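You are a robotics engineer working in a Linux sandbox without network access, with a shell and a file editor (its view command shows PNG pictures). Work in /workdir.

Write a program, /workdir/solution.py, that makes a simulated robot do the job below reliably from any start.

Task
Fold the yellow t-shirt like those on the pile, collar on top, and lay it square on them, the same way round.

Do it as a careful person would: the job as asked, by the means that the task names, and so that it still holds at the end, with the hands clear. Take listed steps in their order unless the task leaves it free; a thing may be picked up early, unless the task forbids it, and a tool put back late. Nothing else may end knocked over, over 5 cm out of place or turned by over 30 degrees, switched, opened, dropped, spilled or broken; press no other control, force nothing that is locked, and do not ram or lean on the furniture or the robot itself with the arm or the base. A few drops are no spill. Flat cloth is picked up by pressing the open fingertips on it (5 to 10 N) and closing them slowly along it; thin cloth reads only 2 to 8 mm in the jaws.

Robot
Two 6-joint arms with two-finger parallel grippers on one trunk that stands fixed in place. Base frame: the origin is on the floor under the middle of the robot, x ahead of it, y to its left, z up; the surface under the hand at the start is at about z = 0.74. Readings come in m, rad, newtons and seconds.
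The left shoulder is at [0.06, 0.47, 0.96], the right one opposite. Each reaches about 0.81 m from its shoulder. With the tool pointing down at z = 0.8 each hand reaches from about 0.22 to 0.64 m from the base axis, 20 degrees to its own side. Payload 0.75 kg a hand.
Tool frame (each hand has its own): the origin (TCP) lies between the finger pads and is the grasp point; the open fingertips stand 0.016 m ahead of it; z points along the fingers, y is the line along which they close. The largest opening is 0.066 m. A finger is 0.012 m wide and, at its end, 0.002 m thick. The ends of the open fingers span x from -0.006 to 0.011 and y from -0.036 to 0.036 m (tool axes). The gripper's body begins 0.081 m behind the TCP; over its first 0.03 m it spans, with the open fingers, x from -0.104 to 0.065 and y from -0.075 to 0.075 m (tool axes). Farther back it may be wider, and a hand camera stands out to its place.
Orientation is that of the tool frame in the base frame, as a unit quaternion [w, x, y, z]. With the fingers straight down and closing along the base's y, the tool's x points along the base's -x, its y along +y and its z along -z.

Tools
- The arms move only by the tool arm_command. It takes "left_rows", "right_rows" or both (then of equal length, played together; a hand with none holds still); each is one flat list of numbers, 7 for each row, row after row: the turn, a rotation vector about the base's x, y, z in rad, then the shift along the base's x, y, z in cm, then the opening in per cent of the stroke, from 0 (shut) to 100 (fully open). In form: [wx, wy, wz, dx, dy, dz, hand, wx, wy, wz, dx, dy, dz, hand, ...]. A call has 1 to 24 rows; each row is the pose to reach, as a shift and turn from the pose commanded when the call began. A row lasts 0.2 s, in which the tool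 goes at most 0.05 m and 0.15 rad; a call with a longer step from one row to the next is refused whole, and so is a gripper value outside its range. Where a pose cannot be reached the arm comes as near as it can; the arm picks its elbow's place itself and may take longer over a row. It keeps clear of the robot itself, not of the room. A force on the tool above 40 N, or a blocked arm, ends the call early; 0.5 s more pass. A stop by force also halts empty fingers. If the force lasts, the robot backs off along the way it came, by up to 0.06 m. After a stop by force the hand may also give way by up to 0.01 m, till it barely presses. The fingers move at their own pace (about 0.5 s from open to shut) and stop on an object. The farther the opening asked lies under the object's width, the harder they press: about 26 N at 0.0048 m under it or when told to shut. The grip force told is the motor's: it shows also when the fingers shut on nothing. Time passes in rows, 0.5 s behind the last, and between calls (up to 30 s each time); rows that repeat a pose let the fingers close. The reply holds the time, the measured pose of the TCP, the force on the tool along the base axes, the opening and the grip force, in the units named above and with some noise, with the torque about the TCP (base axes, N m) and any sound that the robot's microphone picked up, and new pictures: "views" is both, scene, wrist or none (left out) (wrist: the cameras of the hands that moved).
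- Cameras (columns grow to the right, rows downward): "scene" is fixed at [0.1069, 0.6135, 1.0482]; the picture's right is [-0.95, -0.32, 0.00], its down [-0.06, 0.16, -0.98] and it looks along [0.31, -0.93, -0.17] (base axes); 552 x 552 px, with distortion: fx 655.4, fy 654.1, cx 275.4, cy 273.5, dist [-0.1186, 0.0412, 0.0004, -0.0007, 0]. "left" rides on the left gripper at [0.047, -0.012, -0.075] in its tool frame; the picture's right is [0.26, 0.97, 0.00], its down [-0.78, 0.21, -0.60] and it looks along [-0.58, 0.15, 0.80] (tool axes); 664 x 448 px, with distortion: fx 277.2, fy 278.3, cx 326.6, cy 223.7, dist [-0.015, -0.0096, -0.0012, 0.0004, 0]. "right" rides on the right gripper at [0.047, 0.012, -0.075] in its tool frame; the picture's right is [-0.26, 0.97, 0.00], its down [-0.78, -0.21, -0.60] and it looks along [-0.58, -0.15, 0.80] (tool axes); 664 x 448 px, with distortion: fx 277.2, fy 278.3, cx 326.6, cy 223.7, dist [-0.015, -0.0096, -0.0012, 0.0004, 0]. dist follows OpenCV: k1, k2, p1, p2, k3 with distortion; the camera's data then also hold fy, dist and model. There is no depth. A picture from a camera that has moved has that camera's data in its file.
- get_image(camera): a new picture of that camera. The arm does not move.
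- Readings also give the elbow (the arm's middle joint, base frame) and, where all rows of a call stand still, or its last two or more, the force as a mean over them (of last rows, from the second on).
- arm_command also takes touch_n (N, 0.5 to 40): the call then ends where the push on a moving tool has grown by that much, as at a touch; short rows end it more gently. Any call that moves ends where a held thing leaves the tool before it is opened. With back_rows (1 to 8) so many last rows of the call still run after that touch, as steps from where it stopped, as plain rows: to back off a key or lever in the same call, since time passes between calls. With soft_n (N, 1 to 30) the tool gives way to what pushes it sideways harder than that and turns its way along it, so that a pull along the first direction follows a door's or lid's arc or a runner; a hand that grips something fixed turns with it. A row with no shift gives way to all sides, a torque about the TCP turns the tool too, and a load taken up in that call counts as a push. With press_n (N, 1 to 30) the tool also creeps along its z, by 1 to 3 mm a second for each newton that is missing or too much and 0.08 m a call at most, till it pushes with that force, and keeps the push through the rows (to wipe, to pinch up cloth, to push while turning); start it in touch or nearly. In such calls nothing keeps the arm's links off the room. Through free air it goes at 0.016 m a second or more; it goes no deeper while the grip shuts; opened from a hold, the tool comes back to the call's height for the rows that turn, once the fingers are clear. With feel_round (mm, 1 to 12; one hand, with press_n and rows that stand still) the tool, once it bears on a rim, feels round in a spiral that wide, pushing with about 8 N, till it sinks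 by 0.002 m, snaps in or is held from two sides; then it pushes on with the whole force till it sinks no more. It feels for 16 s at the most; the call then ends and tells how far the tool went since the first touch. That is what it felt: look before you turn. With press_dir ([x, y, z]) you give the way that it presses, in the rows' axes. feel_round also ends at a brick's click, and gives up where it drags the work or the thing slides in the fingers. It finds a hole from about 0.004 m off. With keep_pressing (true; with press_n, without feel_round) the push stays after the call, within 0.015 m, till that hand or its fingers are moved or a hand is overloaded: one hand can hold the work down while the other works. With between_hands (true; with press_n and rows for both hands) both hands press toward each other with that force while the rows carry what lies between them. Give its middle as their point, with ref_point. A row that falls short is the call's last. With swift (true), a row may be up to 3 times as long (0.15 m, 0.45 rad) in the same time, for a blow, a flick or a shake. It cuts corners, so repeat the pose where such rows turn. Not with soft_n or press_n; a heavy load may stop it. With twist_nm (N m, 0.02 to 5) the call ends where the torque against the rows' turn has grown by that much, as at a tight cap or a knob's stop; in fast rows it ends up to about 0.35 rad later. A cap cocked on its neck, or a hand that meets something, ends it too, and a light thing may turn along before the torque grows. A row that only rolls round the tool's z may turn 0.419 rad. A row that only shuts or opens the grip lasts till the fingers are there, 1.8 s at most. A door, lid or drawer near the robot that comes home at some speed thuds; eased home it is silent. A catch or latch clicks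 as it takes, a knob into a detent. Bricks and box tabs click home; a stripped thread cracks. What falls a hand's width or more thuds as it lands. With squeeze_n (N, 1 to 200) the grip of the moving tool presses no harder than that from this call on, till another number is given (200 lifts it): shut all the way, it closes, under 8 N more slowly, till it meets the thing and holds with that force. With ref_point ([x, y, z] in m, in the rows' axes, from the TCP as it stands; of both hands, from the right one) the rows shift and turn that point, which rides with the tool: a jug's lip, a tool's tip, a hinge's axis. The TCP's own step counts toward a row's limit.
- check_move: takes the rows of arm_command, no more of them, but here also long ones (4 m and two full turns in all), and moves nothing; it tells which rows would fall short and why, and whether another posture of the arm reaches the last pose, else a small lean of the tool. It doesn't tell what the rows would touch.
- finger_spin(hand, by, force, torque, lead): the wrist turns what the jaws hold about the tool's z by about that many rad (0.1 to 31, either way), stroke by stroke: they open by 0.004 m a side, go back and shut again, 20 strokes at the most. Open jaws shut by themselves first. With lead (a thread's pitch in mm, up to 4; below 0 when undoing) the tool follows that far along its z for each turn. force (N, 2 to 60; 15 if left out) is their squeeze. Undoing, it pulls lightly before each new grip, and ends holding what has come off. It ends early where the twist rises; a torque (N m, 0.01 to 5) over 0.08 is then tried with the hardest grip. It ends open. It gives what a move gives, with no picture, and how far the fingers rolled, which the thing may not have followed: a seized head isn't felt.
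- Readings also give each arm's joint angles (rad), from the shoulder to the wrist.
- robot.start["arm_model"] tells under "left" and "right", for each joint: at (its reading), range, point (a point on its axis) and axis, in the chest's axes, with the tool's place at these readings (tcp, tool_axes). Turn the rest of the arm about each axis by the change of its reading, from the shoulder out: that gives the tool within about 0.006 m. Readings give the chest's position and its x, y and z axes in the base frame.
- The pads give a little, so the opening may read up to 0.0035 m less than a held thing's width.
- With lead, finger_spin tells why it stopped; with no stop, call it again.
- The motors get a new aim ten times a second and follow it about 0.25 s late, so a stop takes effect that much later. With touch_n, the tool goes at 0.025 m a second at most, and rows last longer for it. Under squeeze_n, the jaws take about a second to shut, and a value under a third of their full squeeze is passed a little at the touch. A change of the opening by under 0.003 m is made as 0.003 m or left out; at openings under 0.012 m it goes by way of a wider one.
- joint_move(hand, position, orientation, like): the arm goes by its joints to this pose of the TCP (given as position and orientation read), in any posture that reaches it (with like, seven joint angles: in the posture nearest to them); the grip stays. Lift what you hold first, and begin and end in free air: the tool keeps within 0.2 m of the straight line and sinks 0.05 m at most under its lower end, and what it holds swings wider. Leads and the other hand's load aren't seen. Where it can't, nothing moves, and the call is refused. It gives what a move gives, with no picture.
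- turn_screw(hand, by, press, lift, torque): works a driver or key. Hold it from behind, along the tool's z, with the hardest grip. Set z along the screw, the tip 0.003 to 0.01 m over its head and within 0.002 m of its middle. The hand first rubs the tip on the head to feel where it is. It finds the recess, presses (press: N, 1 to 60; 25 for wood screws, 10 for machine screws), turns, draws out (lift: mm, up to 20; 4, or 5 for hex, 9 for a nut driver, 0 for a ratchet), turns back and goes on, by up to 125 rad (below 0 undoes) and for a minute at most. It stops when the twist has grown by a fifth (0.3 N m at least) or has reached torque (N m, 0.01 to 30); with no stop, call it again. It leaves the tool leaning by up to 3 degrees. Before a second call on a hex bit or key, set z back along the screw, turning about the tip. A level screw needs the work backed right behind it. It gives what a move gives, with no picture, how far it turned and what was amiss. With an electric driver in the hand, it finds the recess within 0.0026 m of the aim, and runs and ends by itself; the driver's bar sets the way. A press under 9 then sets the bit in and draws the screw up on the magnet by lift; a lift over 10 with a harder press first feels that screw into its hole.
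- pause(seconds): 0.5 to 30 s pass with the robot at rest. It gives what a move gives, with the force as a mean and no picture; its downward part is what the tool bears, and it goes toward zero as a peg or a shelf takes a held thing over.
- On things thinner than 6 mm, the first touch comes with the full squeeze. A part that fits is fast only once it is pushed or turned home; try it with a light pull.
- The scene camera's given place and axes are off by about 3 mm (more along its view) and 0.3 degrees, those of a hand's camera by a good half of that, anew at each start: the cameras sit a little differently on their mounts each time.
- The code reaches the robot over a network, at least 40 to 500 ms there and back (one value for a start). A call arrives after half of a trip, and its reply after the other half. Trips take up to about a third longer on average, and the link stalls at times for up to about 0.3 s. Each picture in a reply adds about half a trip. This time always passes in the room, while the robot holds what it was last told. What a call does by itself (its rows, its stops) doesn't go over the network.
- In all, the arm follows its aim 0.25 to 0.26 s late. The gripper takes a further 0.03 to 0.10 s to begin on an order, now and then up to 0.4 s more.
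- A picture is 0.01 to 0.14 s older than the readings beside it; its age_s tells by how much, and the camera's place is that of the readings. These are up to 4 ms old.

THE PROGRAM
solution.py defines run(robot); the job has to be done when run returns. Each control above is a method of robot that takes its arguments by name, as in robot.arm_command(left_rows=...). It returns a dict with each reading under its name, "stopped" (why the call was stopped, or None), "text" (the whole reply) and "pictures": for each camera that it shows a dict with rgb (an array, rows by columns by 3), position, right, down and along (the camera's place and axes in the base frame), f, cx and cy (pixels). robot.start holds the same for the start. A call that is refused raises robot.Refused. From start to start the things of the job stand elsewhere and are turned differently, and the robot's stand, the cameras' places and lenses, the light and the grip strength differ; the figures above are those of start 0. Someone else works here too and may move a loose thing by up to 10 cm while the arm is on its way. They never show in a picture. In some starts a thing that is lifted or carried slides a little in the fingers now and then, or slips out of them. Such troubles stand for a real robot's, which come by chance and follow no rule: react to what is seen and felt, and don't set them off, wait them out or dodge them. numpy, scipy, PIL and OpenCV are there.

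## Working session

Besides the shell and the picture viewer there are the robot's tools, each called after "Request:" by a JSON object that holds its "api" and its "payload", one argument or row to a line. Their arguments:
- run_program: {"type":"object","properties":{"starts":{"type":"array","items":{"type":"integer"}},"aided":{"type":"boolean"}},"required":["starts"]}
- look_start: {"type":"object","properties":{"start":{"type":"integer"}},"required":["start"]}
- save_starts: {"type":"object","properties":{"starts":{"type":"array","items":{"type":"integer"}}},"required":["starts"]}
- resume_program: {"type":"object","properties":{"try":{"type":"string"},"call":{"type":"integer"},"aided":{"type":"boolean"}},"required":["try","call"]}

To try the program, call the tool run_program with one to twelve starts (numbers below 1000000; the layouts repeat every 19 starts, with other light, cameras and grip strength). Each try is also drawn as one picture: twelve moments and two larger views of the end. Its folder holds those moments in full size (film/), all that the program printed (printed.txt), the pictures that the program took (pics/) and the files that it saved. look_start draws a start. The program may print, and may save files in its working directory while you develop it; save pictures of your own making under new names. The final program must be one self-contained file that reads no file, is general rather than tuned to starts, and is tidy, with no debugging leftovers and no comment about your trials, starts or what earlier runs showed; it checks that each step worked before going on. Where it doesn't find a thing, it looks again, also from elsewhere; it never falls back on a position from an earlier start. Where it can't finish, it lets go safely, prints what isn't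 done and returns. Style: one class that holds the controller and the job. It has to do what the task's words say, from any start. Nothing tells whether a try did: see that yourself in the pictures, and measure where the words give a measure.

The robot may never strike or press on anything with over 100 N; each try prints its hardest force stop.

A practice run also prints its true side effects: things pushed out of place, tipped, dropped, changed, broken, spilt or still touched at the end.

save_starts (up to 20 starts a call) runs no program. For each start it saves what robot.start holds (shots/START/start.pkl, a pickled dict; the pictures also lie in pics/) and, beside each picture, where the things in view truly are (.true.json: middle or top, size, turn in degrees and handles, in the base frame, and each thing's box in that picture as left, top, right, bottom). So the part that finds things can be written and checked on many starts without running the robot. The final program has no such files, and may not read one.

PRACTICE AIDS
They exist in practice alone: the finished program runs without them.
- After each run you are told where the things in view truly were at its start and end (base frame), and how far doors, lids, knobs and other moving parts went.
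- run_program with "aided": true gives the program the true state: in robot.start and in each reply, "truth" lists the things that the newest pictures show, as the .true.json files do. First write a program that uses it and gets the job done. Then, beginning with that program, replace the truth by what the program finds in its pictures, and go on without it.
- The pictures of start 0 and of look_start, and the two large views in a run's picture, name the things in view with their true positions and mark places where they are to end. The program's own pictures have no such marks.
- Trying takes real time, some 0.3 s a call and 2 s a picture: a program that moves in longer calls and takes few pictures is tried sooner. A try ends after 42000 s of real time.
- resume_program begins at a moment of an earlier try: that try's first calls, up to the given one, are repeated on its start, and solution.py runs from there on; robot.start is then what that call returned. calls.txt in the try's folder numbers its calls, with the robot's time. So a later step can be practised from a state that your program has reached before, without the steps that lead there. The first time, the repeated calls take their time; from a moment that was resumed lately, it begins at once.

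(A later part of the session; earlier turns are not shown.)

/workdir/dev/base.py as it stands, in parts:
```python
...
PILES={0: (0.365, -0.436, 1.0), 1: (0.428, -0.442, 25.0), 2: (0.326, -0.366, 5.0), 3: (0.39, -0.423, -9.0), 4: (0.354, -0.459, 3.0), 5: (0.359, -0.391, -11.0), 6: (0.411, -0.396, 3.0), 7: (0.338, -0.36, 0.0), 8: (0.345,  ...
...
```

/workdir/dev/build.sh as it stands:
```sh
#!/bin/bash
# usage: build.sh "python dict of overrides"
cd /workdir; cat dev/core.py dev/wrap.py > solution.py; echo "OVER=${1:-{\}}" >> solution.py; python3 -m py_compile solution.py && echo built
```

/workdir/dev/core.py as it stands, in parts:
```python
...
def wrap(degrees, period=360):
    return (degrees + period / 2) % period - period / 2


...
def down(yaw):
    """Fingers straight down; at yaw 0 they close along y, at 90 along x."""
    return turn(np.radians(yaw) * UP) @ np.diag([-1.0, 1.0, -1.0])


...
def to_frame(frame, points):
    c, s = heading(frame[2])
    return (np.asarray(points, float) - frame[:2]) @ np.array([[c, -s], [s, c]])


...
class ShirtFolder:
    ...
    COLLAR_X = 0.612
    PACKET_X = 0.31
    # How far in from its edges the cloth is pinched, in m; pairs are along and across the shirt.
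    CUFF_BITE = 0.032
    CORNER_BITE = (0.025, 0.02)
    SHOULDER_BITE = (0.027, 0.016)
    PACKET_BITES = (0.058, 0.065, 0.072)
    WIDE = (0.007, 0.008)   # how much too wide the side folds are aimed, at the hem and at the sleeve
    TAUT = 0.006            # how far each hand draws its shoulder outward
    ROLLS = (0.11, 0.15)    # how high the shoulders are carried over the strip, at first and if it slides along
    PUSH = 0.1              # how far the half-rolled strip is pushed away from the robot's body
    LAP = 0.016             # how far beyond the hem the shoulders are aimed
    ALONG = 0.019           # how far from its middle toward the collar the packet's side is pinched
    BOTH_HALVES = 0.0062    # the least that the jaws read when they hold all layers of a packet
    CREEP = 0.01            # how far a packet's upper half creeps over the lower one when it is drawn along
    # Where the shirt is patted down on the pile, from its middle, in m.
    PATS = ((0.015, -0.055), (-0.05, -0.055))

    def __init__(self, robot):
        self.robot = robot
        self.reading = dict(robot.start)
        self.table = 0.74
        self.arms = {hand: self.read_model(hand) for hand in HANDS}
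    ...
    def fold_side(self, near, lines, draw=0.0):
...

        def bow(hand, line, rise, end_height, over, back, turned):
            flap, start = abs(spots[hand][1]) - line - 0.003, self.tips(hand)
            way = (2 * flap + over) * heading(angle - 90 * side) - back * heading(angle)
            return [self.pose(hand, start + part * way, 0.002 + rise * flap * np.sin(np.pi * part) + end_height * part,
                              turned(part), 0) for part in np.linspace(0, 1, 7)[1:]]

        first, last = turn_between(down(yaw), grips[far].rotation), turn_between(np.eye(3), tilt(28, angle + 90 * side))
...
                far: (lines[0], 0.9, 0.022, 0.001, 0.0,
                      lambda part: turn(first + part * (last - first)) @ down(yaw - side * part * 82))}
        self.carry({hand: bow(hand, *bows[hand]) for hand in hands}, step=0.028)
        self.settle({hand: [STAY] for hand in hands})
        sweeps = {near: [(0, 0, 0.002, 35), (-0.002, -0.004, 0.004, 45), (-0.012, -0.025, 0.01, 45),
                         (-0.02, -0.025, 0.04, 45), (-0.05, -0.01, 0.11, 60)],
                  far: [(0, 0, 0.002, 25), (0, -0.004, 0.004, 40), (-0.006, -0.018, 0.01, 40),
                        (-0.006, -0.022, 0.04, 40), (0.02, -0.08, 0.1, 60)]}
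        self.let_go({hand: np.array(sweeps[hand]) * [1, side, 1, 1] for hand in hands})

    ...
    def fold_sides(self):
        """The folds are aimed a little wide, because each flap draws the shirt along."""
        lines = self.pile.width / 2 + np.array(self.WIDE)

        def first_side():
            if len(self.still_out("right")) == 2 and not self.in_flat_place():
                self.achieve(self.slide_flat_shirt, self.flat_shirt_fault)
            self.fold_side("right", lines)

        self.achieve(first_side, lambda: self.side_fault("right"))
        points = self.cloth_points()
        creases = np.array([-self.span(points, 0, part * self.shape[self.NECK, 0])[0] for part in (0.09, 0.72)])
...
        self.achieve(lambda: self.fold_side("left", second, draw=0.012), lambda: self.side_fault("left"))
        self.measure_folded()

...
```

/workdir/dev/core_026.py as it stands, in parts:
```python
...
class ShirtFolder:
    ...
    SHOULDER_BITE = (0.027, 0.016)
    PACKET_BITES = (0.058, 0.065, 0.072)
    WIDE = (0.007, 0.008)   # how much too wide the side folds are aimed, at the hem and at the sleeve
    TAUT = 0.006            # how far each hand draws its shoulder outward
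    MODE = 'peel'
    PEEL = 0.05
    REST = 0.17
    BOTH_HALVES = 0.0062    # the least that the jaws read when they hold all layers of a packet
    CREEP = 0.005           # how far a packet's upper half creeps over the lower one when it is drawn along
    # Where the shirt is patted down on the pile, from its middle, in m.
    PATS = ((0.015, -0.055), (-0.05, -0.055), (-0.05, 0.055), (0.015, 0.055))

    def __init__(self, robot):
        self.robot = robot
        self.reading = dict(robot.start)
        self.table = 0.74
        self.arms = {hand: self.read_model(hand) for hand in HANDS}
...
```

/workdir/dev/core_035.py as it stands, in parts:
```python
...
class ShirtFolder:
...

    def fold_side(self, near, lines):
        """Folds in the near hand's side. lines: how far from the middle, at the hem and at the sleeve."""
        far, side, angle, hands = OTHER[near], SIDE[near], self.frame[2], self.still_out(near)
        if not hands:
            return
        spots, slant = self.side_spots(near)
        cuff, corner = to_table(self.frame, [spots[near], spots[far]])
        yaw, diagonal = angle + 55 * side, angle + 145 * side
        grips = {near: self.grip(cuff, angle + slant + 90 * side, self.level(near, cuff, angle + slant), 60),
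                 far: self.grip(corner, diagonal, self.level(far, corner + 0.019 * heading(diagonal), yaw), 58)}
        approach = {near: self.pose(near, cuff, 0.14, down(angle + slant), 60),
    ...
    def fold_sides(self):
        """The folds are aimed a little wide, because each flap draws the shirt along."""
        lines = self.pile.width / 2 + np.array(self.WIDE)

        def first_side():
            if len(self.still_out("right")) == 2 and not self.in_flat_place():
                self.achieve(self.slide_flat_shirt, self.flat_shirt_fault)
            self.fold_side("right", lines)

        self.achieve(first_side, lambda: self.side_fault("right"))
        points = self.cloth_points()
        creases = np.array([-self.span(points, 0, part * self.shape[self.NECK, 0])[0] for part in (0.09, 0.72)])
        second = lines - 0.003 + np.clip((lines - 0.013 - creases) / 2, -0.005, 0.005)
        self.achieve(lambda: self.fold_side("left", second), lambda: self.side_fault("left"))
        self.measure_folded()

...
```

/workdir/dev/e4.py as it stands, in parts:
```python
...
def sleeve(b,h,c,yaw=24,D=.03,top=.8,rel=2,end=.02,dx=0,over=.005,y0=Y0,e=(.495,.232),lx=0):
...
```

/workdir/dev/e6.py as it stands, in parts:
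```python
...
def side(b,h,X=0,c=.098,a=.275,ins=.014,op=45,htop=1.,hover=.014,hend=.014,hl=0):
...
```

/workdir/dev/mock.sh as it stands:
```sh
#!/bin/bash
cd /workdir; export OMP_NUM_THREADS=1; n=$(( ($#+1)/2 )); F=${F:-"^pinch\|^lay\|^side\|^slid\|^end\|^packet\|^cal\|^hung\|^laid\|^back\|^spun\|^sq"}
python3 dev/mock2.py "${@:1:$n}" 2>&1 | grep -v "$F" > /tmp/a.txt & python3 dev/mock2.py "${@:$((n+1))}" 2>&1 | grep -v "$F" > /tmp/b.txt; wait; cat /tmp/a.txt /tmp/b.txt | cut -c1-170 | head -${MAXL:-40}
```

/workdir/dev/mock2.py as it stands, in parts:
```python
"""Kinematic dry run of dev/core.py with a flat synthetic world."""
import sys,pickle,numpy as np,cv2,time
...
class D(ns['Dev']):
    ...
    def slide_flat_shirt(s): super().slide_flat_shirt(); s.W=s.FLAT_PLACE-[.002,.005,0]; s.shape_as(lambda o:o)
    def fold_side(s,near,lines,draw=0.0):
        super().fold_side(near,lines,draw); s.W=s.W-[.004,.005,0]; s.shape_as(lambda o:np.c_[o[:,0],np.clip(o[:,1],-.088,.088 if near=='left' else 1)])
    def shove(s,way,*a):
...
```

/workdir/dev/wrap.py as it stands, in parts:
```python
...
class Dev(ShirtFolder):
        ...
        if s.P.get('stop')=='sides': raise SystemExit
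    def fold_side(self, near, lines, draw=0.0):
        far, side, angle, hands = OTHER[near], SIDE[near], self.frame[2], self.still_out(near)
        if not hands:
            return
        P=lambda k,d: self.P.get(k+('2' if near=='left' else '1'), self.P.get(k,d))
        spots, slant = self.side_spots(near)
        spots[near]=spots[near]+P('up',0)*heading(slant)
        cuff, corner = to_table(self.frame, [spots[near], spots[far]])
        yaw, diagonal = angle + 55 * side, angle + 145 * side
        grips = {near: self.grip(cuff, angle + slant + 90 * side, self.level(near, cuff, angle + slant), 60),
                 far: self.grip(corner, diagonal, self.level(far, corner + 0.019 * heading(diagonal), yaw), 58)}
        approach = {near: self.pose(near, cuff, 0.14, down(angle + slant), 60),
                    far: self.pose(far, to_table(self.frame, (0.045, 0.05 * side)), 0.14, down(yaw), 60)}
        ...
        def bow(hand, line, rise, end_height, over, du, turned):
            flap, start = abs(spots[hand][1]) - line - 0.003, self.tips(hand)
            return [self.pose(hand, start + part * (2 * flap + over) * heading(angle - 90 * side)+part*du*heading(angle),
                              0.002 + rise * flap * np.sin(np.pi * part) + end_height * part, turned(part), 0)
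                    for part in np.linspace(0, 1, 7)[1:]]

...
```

View /workdir/dev/s.png

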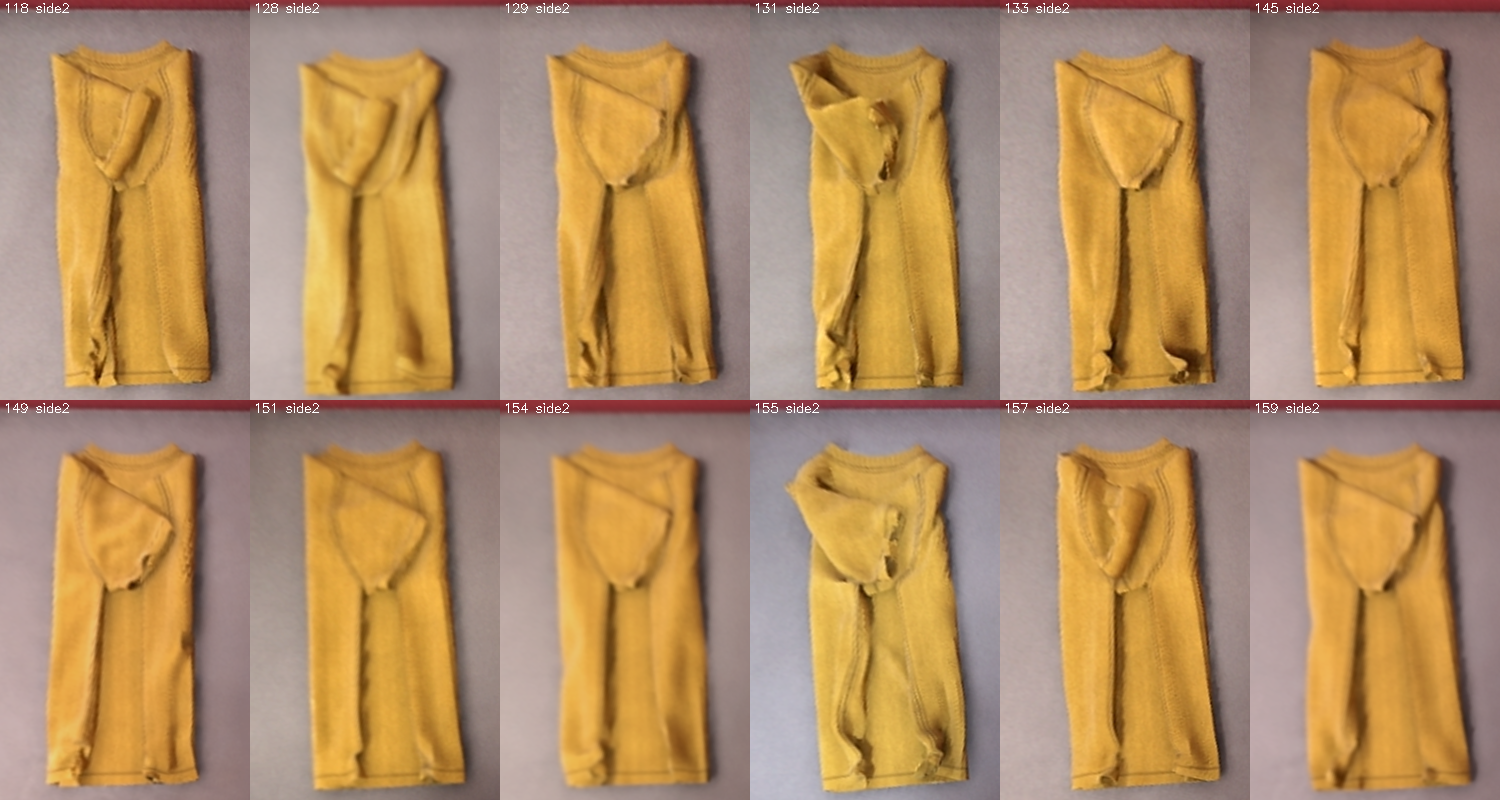

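```bash
cd /workdir; python3 - <<'E'
s=open('dev/core.py').read()
s=s.replace('''    def fold_side(self, near, lines, draw=0.0):
        """Folds in the near hand's side. lines: how far from the middle, at the hem and at the sleeve.

        The sleeve is drawn so far toward the hem, which lays its shoulder down."""
''','''    def fold_side(self, near, lines):
        """Folds in the near hand's side. lines: how far from the middle, at the hem and at the sleeve."""
''')
s=s.replace("def bow(hand, line, rise, end_height, over, back, turned):","def bow(hand, line, rise, back, end_height, over, turned):")
s=s.replace("bows = {near: (lines[1], 0.75, 0.03, -0.008, draw, lambda part: down(angle + slant * (1 - 2 * part))),",
            "bows = {near: (lines[1], *self.SLEEVE_BOWS[near], 0.03, -0.008,\n                       lambda part: down(angle + slant * (1 - 2 * part))),")
s=s.replace("far: (lines[0], 0.9, 0.022, 0.001, 0.0,\n","far: (lines[0], 0.9, 0.0, 0.022, 0.001,\n")
s=s.replace('self.fold_side("left", second, draw=0.012), lambda','self.fold_side("left", second), lambda')
s=s.replace('''    TAUT = 0.006 ''','''    # How high each sleeve is carried, in flap widths, and how far toward the hem, which lays its shoulder down.
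    SLEEVE_BOWS = {"right": (0.75, 0.0), "left": (0.88, 0.012)}
    TAUT = 0.006 ''')
s=s.replace("    CREEP = 0.01            #","    CREEP = 0.005           #")
open('dev/core.py','w').write(s)
w=open('dev/wrap.py').read()
w=w.replace("    def fold_side(self, near, lines, draw=0.0):","    def fold_side_x(self, near, lines, draw=0.0):")
open('dev/wrap.py','w').write(w)
m=open('dev/mock2.py').read()
m=m.replace("def fold_side(s,near,lines,draw=0.0):","def fold_side(s,near,lines):").replace("fold_side(near,lines,draw)","fold_side(near,lines)")
open('dev/mock2.py','w').write(m)
E
awk 'length>120{print FILENAME": "FNR}' dev/core.py; sed -n 76,122p dev/core.py; diff dev/core_035.py dev/core.py; dev/build.sh; dev/mock.sh 1 8 2>&1 | tail; python3 -m pyflakes dev/core.py 2>&1 | head
```

```text
    """A step has gone wrong."""


class ShirtFolder:
    # The robot, in m.
    WRIST = 0.2             # from the wrist to the TCP
    FOREARM = 0.299
    REACH = 0.58            # from the shoulder to the wrist, with the elbow still bent
    TIP = 0.016             # from the TCP to the fingertips
    STROKE = 0.066
    # The corners of a finger in the tool's axes, with y counted from its pad.
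    FINGER = np.array([[x, y, z] for z, xs, ys in ((0.018, (-0.006, 0.013), (-0.003, 0.004)),
                                                   (-0.04, (-0.016, 0.024), (-0.002, 0.032)),
                                                   (-0.07, (-0.020, 0.028), (-0.002, 0.038)))
                       for x in xs for y in ys])
    # Poses from which the open fingers hide little: x, y, z, yaw, lean and its bearing.
    VIEWS = {"table": {"left": (0.259, 0.238, 1.2, -10, 41, -131), "right": (0.267, -0.3, 1.151, 11, 45, 130)},
             "near": {"left": (0.27, 0.2, 0.87, -40, 0, 0), "right": (0.27, -0.22, 0.87, 40, 0, 0)},
             "pile": {"left": (0.38, 0.2, 1.22, -12, 58, -117), "right": (0.36, -0.357, 1.23, -69, 52, 98)}}
    # The map of the table: its corner and cell size in m, and its cells along x and y.
    MAP_CORNER, CELL, MAP_SHAPE = np.array([0.1, -0.75]), 0.001, (750, 1200)
    # Half a T-shirt of length 1, as a first guess: hem, armpit, cuff, cuff, shoulder, neck, nape.
    T_SHIRT = np.array([[0.0, 0.37], [0.6, 0.37], [0.56, 0.47], [0.77, 0.56], [0.88, 0.4], [1.0, 0.12], [0.97, 0.05]])
    HEM, CUFF_LOW, CUFF_HIGH, NECK = 0, 2, 3, 5
    TRIES = 3
    # How a view is shifted when a look from its own place has failed, in m.
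    OFFSETS = ((0, 0), (-0.04, -0.04), (-0.04, 0.04))
    # Where things are to lie so that the hands reach them clear of the robot's body, in m.
    FLAT_PLACE = np.array([0.276, 0.0, 0.0])
    COLLAR_X = 0.612
    PACKET_X = 0.31
    # How far in from its edges the cloth is pinched, in m; pairs are along and across the shirt.
    CUFF_BITE = 0.032
    CORNER_BITE = (0.025, 0.02)
    SHOULDER_BITE = (0.027, 0.016)
    PACKET_BITES = (0.058, 0.065, 0.072)
    WIDE = (0.007, 0.008)   # how much too wide the side folds are aimed, at the hem and at the sleeve
    # How high each sleeve is carried, in flap widths, and how far toward the hem, which lays its shoulder down.
    SLEEVE_BOWS = {"right": (0.75, 0.0), "left": (0.88, 0.012)}
    TAUT = 0.006            # how far each hand draws its shoulder outward
    ROLLS = (0.11, 0.15)    # how high the shoulders are carried over the strip, at first and if it slides along
    PUSH = 0.1              # how far the half-rolled strip is pushed away from the robot's body
    LAP = 0.016             # how far beyond the hem the shoulders are aimed
    ALONG = 0.019           # how far from its middle toward the collar the packet's side is pinched
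    BOTH_HALVES = 0.0062    # the least that the jaws read when they hold all layers of a packet
    CREEP = 0.005           # how far a packet's upper half creeps over the lower one when it is drawn along
    # Where the shirt is patted down on the pile, from its middle, in m.
112a113,114
>     # How high each sleeve is carried, in flap widths, and how far toward the hem, which lays its shoulder down.
>     SLEEVE_BOWS = {"right": (0.75, 0.0), "left": (0.88, 0.012)}
117,120c119
<     ALONG = 0.019
<     SCOOP = 16
<     LEAN = 6
<     FORCE = 9
---
>     ALONG = 0.019           # how far from its middle toward the collar the packet's side is pinched
122c121
<     CREEP = 0.01            # how far a packet's upper half creeps over the lower one when it is drawn along
---
>     CREEP = 0.005           # how far a packet's upper half creeps over the lower one when it is drawn along
124c123
<     PATS = ((0.015, -0.055), (-0.05, -0.055), (-0.05, 0.055), (0.015, 0.055))
---
>     PATS = ((0.015, -0.055), (-0.05, -0.055))
587,589c586,587
<         misses = np.array([((np.maximum(before, packet + shifts @ heading(bearings)) - now) ** 2).mean(1)
<                            for packet in packets])
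<         cost = misses + 0.01 * ((shifts ** 2).sum(1) + (0.002 * turns[:, None]) ** 2)
---
>         beyond = np.array([now - np.maximum(before, packet + shifts @ heading(bearings)) for packet in packets])
>         cost = (beyond ** 2).mean(2) + 0.01 * ((shifts ** 2).sum(1) + (0.002 * turns[:, None]) ** 2)
591c589
<         if np.sqrt(misses[by, shift]) > 0.011 or abs(turns[by]) == turns.max():
---
>         if beyond[by, shift].max() > 0.022 or abs(turns[by]) == turns.max():
790c788
<         def bow(hand, line, rise, end_height, over, turned):
---
>         def bow(hand, line, rise, back, end_height, over, turned):
792,794c790,792
<             return [self.pose(hand, start + part * (2 * flap + over) * heading(angle - 90 * side),
<                               0.002 + rise * flap * np.sin(np.pi * part) + end_height * part, turned(part), 0)
<                     for part in np.linspace(0, 1, 7)[1:]]
---
>             way = (2 * flap + over) * heading(angle - 90 * side) - back * heading(angle)
>             return [self.pose(hand, start + part * way, 0.002 + rise * flap * np.sin(np.pi * part) + end_height * part,
>                               turned(part), 0) for part in np.linspace(0, 1, 7)[1:]]
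797,798c795,797
<         bows = {near: (lines[1], 0.75, 0.03, -0.008, lambda part: down(angle + slant * (1 - 2 * part))),
<                 far: (lines[0], 0.9, 0.022, 0.001,
---
>         bows = {near: (lines[1], *self.SLEEVE_BOWS[near], 0.03, -0.008,
>                        lambda part: down(angle + slant * (1 - 2 * part))),
>                 far: (lines[0], 0.9, 0.0, 0.022, 0.001,
831c830
<         second = lines - 0.003 + np.clip((lines - 0.013 - creases) / 2, -0.005, 0.005)
---
>         second = lines - [0.003, 0.001] + np.clip((lines - 0.013 - creases) / 2, -0.005, 0.005)
973c972
<     def lift_side(self, along):
---
>     def lift_side(self):
980c979
<         anchor = to_table(self.frame, (along, edge + bite))
---
>         anchor = to_table(self.frame, (self.ALONG, edge + bite))
982,983c981,982
<         leaned = tilt(self.LEAN, angle + 90) @ self.level(hand, anchor, angle)
<         self.pinch({hand: self.grip(anchor, angle - 90, leaned, 100, spare=0.003, scoop=self.SCOOP)}, 0.03, force=self.FORCE)
---
>         leaned = tilt(6, angle + 90) @ self.level(hand, anchor, angle)
>         self.pinch({hand: self.grip(anchor, angle - 90, leaned, 100, spare=0.003, scoop=16)}, 0.03, force=9)
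1002,1003c1001,1002
<         hand, pile, along = "right", self.pile, self.ALONG
<         trail = self.folded.width - self.lift_side(along) + 0.014
---
>         hand, pile = "right", self.pile
>         trail = self.folded.width - self.lift_side() + 0.01
1005c1004
<         goal, left, low, high = along, self.folded.width / 2, pile.height + 0.025, pile.height + 0.09
---
>         goal, left, low, high = self.ALONG, self.folded.width / 2, pile.height + 0.025, pile.height + 0.09
1051c1050
<         """Pats down the shirt's sides, which the lift has arched, and sets it square if it isn't."""
---
>         """Pats down the side that the lift has arched, and sets the shirt square if it isn't."""
built
The shirt lies folded on the pile.
hem t=86 [0.268,0.001]
pat t=141 [0.015,-0.055]
pat2 t=146 [-0.05,-0.055]
start 1 time 150.1 cpu 11
The shirt lies folded on the pile.
hem t=86 [0.268,-0.001]
pat t=140 [0.015,-0.055]
pat2 t=146 [-0.05,-0.055]
start 8 time 148.2 cpu 11
python3.13: No module named pyflakes
```

```bash
cd /workdir; cp dev/core.py dev/core_043.py; cp dev/core.py solution.py; python3 -m py_compile solution.py && echo ok; ls runs | grep -E "start(16[2-9]|17[0-3])$"
```

```text
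ok
```

Request:
{"api": "run_program", "payload": {
  "starts": [162,163,164,165,166,167,168,169,170,171,172,173]
}}

```text
start 162: the program ran to its end; ended at 164 s after 73 calls; force stops 0; side effects: none; picture: runs/043_start162/film.png
truly, at the start (base frame, m): yellow t-shirt middle [0.428, -0.022, 0.742], its own corners (two of the hem, then the upper outer ends) [[0.197, -0.189, 0.742], [0.197, 0.144, 0.742], [0.543, 0.23, 0.743], [0.543, -0.274, 0.743]], the middle of its top edge [0.631, -0.022, 0.742], 100% lying open; folded yellow t-shirt middle [0.378, -0.439, 0.771], turned -67.0 degrees; folded yellow t-shirt middle [0.391, -0.442, 0.75], turned -70.0 degrees
truly, at the end (base frame, m): yellow t-shirt middle [0.379, -0.446, 0.793], its own corners (two of the hem, then the upper outer ends) [[0.45, -0.383, 0.796], [0.475, -0.465, 0.799], [0.389, -0.406, 0.789], [0.435, -0.471, 0.8]], the middle of its top edge [0.48, -0.414, 0.783], 27% lying open
The shirt lies folded on the pile.

start 163: the program ran to its end; ended at 178 s after 74 calls; force stops 0; side effects: none; picture: runs/043_start163/film.png
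truly, at the start (base frame, m): yellow t-shirt middle [0.428, -0.022, 0.742], its own corners (two of the hem, then the upper outer ends) [[0.197, -0.189, 0.742], [0.197, 0.144, 0.742], [0.543, 0.23, 0.743], [0.543, -0.274, 0.743]], the middle of its top edge [0.631, -0.022, 0.742], 100% lying open; folded yellow t-shirt middle [0.36, -0.429, 0.771], turned -96.0 degrees
truly, at the end (base frame, m): yellow t-shirt middle [0.357, -0.428, 0.794], its own corners (two of the hem, then the upper outer ends) [[0.445, -0.389, 0.799], [0.438, -0.487, 0.794], [0.388, -0.395, 0.79], [0.396, -0.48, 0.794]], the middle of its top edge [0.461, -0.44, 0.785], 27% lying open
The shirt lies folded on the pile.

start 164: the program ran to its end; ended at 163 s after 74 calls; force stops 0; side effects: none; picture: runs/043_start164/film.png
truly, at the start (base frame, m): yellow t-shirt middle [0.428, -0.022, 0.742], its own corners (two of the hem, then the upper outer ends) [[0.197, -0.189, 0.742], [0.197, 0.144, 0.742], [0.543, 0.23, 0.743], [0.543, -0.274, 0.743]], the middle of its top edge [0.631, -0.022, 0.742], 100% lying open; folded yellow t-shirt middle [0.408, -0.432, 0.771], turned -93.0 degrees; folded yellow t-shirt middle [0.418, -0.443, 0.75], turned -95.0 degrees
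truly, at the end (base frame, m): yellow t-shirt middle [0.4, -0.436, 0.794], its own corners (two of the hem, then the upper outer ends) [[0.482, -0.395, 0.793], [0.467, -0.478, 0.796], [0.426, -0.417, 0.786], [0.443, -0.471, 0.797]], the middle of its top edge [0.509, -0.451, 0.783], 29% lying open
The shirt lies folded on the pile.

start 165: the program ran to its end; ended at 176 s after 73 calls; force stops 0; side effects: none; picture: runs/043_start165/film.png
truly, at the start (base frame, m): yellow t-shirt middle [0.428, -0.022, 0.742], its own corners (two of the hem, then the upper outer ends) [[0.197, -0.189, 0.742], [0.197, 0.144, 0.742], [0.543, 0.23, 0.743], [0.543, -0.274, 0.743]], the middle of its top edge [0.631, -0.022, 0.742], 100% lying open
truly, at the end (base frame, m): yellow t-shirt middle [0.331, -0.45, 0.793], its own corners (two of the hem, then the upper outer ends) [[0.385, -0.375, 0.791], [0.408, -0.445, 0.795], [0.342, -0.461, 0.786], [0.385, -0.453, 0.805]], the middle of its top edge [0.429, -0.401, 0.783], 28% lying open
The shirt lies folded on the pile.

start 166: the program ran to its end; ended at 190 s after 73 calls; force stops 0; side effects: none; picture: runs/043_start166/film.png
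truly, at the start (base frame, m): yellow t-shirt middle [0.428, -0.022, 0.742], its own corners (two of the hem, then the upper outer ends) [[0.197, -0.189, 0.742], [0.197, 0.144, 0.742], [0.543, 0.23, 0.743], [0.543, -0.274, 0.743]], the middle of its top edge [0.631, -0.022, 0.742], 100% lying open; folded yellow t-shirt middle [0.382, -0.425, 0.771], turned -73.0 degrees; folded yellow t-shirt middle [0.395, -0.425, 0.75], turned -75.0 degrees
truly, at the end (base frame, m): yellow t-shirt middle [0.375, -0.427, 0.793], its own corners (two of the hem, then the upper outer ends) [[0.445, -0.353, 0.791], [0.464, -0.425, 0.797], [0.384, -0.381, 0.79], [0.426, -0.45, 0.797]], the middle of its top edge [0.478, -0.396, 0.787], 28% lying open
The shirt lies folded on the pile.

start 167: the program ran to its end; ended at 174 s after 74 calls; force stops 0; side effects: none; picture: runs/043_start167/film.png
truly, at the start (base frame, m): yellow t-shirt middle [0.428, -0.022, 0.742], its own corners (two of the hem, then the upper outer ends) [[0.197, -0.189, 0.742], [0.197, 0.144, 0.742], [0.543, 0.23, 0.743], [0.543, -0.274, 0.743]], the middle of its top edge [0.631, -0.022, 0.742], 100% lying open; folded yellow t-shirt middle [0.374, -0.437, 0.771], turned -92.0 degrees; folded yellow t-shirt middle [0.384, -0.447, 0.75], turned -94.0 degrees
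truly, at the end (base frame, m): yellow t-shirt middle [0.369, -0.44, 0.794], its own corners (two of the hem, then the upper outer ends) [[0.458, -0.407, 0.794], [0.457, -0.483, 0.792], [0.394, -0.409, 0.788], [0.413, -0.465, 0.791]], the middle of its top edge [0.477, -0.448, 0.783], 28% lying open
The shirt lies folded on the pile.

start 168: the program ran to its end; ended at 171 s after 74 calls; force stops 0; side effects: none; picture: runs/043_start168/film.png
truly, at the start (base frame, m): yellow t-shirt middle [0.428, -0.022, 0.742], its own corners (two of the hem, then the upper outer ends) [[0.197, -0.189, 0.742], [0.197, 0.144, 0.742], [0.543, 0.23, 0.743], [0.543, -0.274, 0.743]], the middle of its top edge [0.631, -0.022, 0.742], 100% lying open; folded yellow t-shirt middle [0.402, -0.404, 0.771], turned -93.0 degrees; folded yellow t-shirt middle [0.412, -0.415, 0.75], turned -95.0 degrees
truly, at the end (base frame, m): yellow t-shirt middle [0.398, -0.405, 0.793], its own corners (two of the hem, then the upper outer ends) [[0.466, -0.368, 0.791], [0.475, -0.443, 0.798], [0.422, -0.363, 0.791], [0.439, -0.444, 0.797]], the middle of its top edge [0.503, -0.424, 0.789], 27% lying open
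The shirt lies folded on the pile.

start 169: the program ran to its end; ended at 176 s after 74 calls; force stops 0; side effects: none; picture: runs/043_start169/film.png
truly, at the start (base frame, m): yellow t-shirt middle [0.428, -0.022, 0.742], its own corners (two of the hem, then the upper outer ends) [[0.197, -0.189, 0.742], [0.197, 0.144, 0.742], [0.543, 0.23, 0.743], [0.543, -0.274, 0.743]], the middle of its top edge [0.631, -0.022, 0.742], 100% lying open; folded yellow t-shirt middle [0.417, -0.408, 0.771], turned -96.0 degrees; folded yellow t-shirt middle [0.426, -0.423, 0.75], turned -99.0 degrees
truly, at the end (base frame, m): yellow t-shirt middle [0.413, -0.413, 0.793], its own corners (two of the hem, then the upper outer ends) [[0.497, -0.392, 0.797], [0.476, -0.462, 0.793], [0.458, -0.374, 0.792], [0.448, -0.453, 0.795]], the middle of its top edge [0.518, -0.432, 0.783], 27% lying open
The shirt lies folded on the pile.

start 170: the program ran to its end; ended at 196 s after 87 calls; force stops 0; side effects: none; picture: runs/043_start170/film.png
truly, at the start (base frame, m): yellow t-shirt middle [0.428, -0.022, 0.742], its own corners (two of the hem, then the upper outer ends) [[0.197, -0.189, 0.742], [0.197, 0.144, 0.742], [0.543, 0.23, 0.743], [0.543, -0.274, 0.743]], the middle of its top edge [0.631, -0.022, 0.742], 100% lying open; folded yellow t-shirt middle [0.396, -0.398, 0.771], turned -91.0 degrees; folded yellow t-shirt middle [0.407, -0.407, 0.75], turned -93.0 degrees
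truly, at the end (base frame, m): yellow t-shirt middle [0.393, -0.402, 0.794], its own corners (two of the hem, then the upper outer ends) [[0.479, -0.37, 0.79], [0.452, -0.441, 0.798], [0.416, -0.4, 0.786], [0.434, -0.444, 0.802]], the middle of its top edge [0.5, -0.42, 0.783], 27% lying open
Looking again: the fingers have only the packet's upper half.
The shirt lies folded on the pile.

start 171: the program ran to its end; ended at 163 s after 73 calls; force stops 0; side effects: none; picture: runs/043_start171/film.png
truly, at the start (base frame, m): yellow t-shirt middle [0.428, -0.022, 0.742], its own corners (two of the hem, then the upper outer ends) [[0.197, -0.189, 0.742], [0.197, 0.144, 0.742], [0.543, 0.23, 0.743], [0.543, -0.274, 0.743]], the middle of its top edge [0.631, -0.022, 0.742], 100% lying open; folded yellow t-shirt middle [0.365, -0.436, 0.771], turned -89.0 degrees; folded yellow t-shirt middle [0.376, -0.443, 0.75], turned -91.0 degrees
truly, at the end (base frame, m): yellow t-shirt middle [0.36, -0.439, 0.794], its own corners (two of the hem, then the upper outer ends) [[0.444, -0.381, 0.791], [0.434, -0.483, 0.796], [0.396, -0.418, 0.786], [0.404, -0.472, 0.792]], the middle of its top edge [0.464, -0.443, 0.785], 27% lying open
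The shirt lies folded on the pile.

start 172: the program ran to its end; ended at 170 s after 73 calls; force stops 0; side effects: none; picture: runs/043_start172/film.png
truly, at the start (base frame, m): yellow t-shirt middle [0.428, -0.022, 0.742], its own corners (two of the hem, then the upper outer ends) [[0.197, -0.189, 0.742], [0.197, 0.144, 0.742], [0.543, 0.23, 0.743], [0.543, -0.274, 0.743]], the middle of its top edge [0.631, -0.022, 0.742], 100% lying open; folded yellow t-shirt middle [0.428, -0.442, 0.771], turned -65.0 degrees; folded yellow t-shirt middle [0.44, -0.446, 0.75], turned -68.0 degrees
truly, at the end (base frame, m): yellow t-shirt middle [0.429, -0.445, 0.793], its own corners (two of the hem, then the upper outer ends) [[0.485, -0.366, 0.791], [0.534, -0.496, 0.787], [0.464, -0.409, 0.787], [0.485, -0.453, 0.792]], the middle of its top edge [0.527, -0.411, 0.785], 28% lying open
The shirt lies folded on the pile.

start 173: the program ran to its end; ended at 174 s after 73 calls; force stops 0; side effects: none; picture: runs/043_start173/film.png
truly, at the start (base frame, m): yellow t-shirt middle [0.428, -0.022, 0.742], its own corners (two of the hem, then the upper outer ends) [[0.197, -0.189, 0.742], [0.197, 0.144, 0.742], [0.543, 0.23, 0.743], [0.543, -0.274, 0.743]], the middle of its top edge [0.631, -0.022, 0.742], 100% lying open; folded yellow t-shirt middle [0.326, -0.366, 0.771], turned -85.0 degrees; folded yellow t-shirt middle [0.34, -0.37, 0.75], turned -88.0 degrees
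truly, at the end (base frame, m): yellow t-shirt middle [0.324, -0.365, 0.794], its own corners (two of the hem, then the upper outer ends) [[0.403, -0.318, 0.79], [0.396, -0.414, 0.801], [0.36, -0.348, 0.787], [0.373, -0.386, 0.79]], the middle of its top edge [0.43, -0.374, 0.783], 28% lying open
The shirt lies folded on the pile.
```

```bash
cd /workdir; OMP_NUM_THREADS=1 python3 dev/judge.py '043_*'
```

```text
162 pile u -110..110 v  -92.. 92 size 220 x 183 | end u -103..116 v -110.. 94 size 220 x 204
163 pile u -109..109 v  -91.. 91 size 218 x 181 | end u -103..110 v  -98.. 96 size 213 x 194
164 pile u -111..111 v  -92.. 92 size 221 x 184 | end u -105..115 v -116.. 94 size 221 x 211
165 pile u -110..110 v  -92.. 92 size 220 x 183 | end u -115..107 v -100..102 size 222 x 201
166 pile u -107..107 v  -89.. 90 size 214 x 179 | end u -103..106 v  -96..101 size 210 x 197
167 pile u -109..109 v  -90.. 90 size 218 x 180 | end u -107..109 v -101..102 size 216 x 202
168 pile u -111..111 v  -92.. 93 size 221 x 186 | end u -105..113 v -100.. 93 size 219 x 193
169 pile u -108..108 v  -91.. 91 size 216 x 181 | end u -104..109 v -104.. 89 size 213 x 193
170 pile u -106..106 v  -90.. 91 size 212 x 180 | end u -103..108 v -105.. 95 size 211 x 200
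171 pile u -109..109 v  -91.. 91 size 218 x 181 | end u -104..110 v -107.. 96 size 214 x 203
172 pile u -108..108 v  -92.. 92 size 216 x 183 | end u -103..113 v -110.. 95 size 216 x 205
173 pile u -109..109 v  -92.. 92 size 218 x 183 | end u -101..113 v -103..100 size 214 x 203
```

View /workdir/dev/s.png

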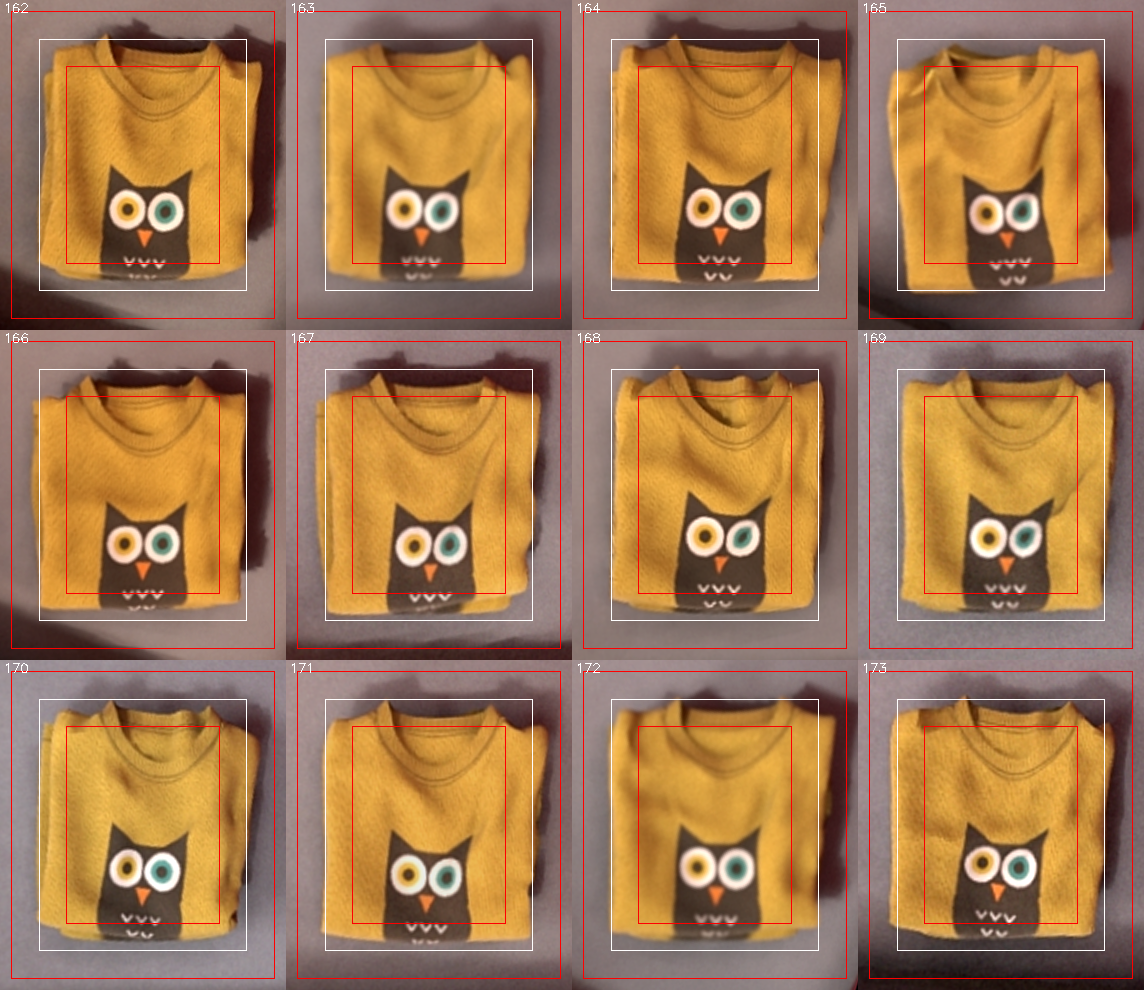

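```bash
cd /workdir; export OMP_NUM_THREADS=1; cmp solution.py dev/core_043.py && echo "solution is 043"; python3 dev/judge.py '038_*' | cut -c1-4,48-; python3 - <<'E'
import sys; sys.path.insert(0,'/workdir/dev')
from core import *
from base import PILES
T={162:([0.379,-0.446],[0.48,-0.414]),163:([0.357,-0.428],[0.461,-0.44]),164:([0.4,-0.436],[0.509,-0.451]),165:([0.331,-0.45],[0.429,-0.401]),166:([0.375,-0.427],[0.478,-0.396]),167:([0.369,-0.44],[0.477,-0.448]),168:([0.398,-0.405],[0.503,-0.424]),169:([0.413,-0.413],[0.518,-0.432]),170:([0.393,-0.402],[0.5,-0.42]),171:([0.36,-0.439],[0.464,-0.443]),172:([0.429,-0.445],[0.527,-0.411]),173:([0.324,-0.365],[0.43,-0.374])}
A=[]
for k,(c,n) in T.items():
    P=np.array(PILES[k%19],float); a=np.r_[to_frame(P,c),to_frame(P,n)]*1000; A.append(a); print(k,a.round().astype(int))
print(np.mean(A,0).round(1),np.std(A,0).round(1))
E
```

```text
solution is 043
150  | end u -104..113 v -103..101 size 218 x 204
151  | end u -104..113 v -113.. 99 size 217 x 211
152  | end u -107..104 v -105.. 93 size 211 x 199
153  | end u -105..109 v -107.. 94 size 214 x 201
154  | end u -103..115 v -109..111 size 218 x 220
155  | end u -103..113 v -110..109 size 216 x 219
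156  | end u -104..108 v -106.. 92 size 212 x 199
157  | end u -111..108 v -100.. 98 size 219 x 198
158  | end u -105..111 v -103..105 size 216 x 209
159  | end u -108..113 v -108..107 size 221 x 215
160  | end u -105..111 v  -96..104 size 216 x 200
161  | end u -104..109 v -100.. 99 size 213 x 199
162 [ -2  -7 104 -17]
163 [ -3   1 102   0]
164 [ -8  -4 102 -14]
165 [-12  -5  98   0]
166 [ -7   0 100   0]
167 [ -5  -3 103  -7]
168 [ -4  -1 102 -15]
169 [ -3  -5 103 -13]
170 [ -3  -4 104 -20]
171 [-5 -3 99 -9]
172 [  0  -3 103 -14]
173 [ -2   1 103 -17]
[ -4.5  -2.8 101.8 -10.5] [3.  2.4 1.9 6.8]
```

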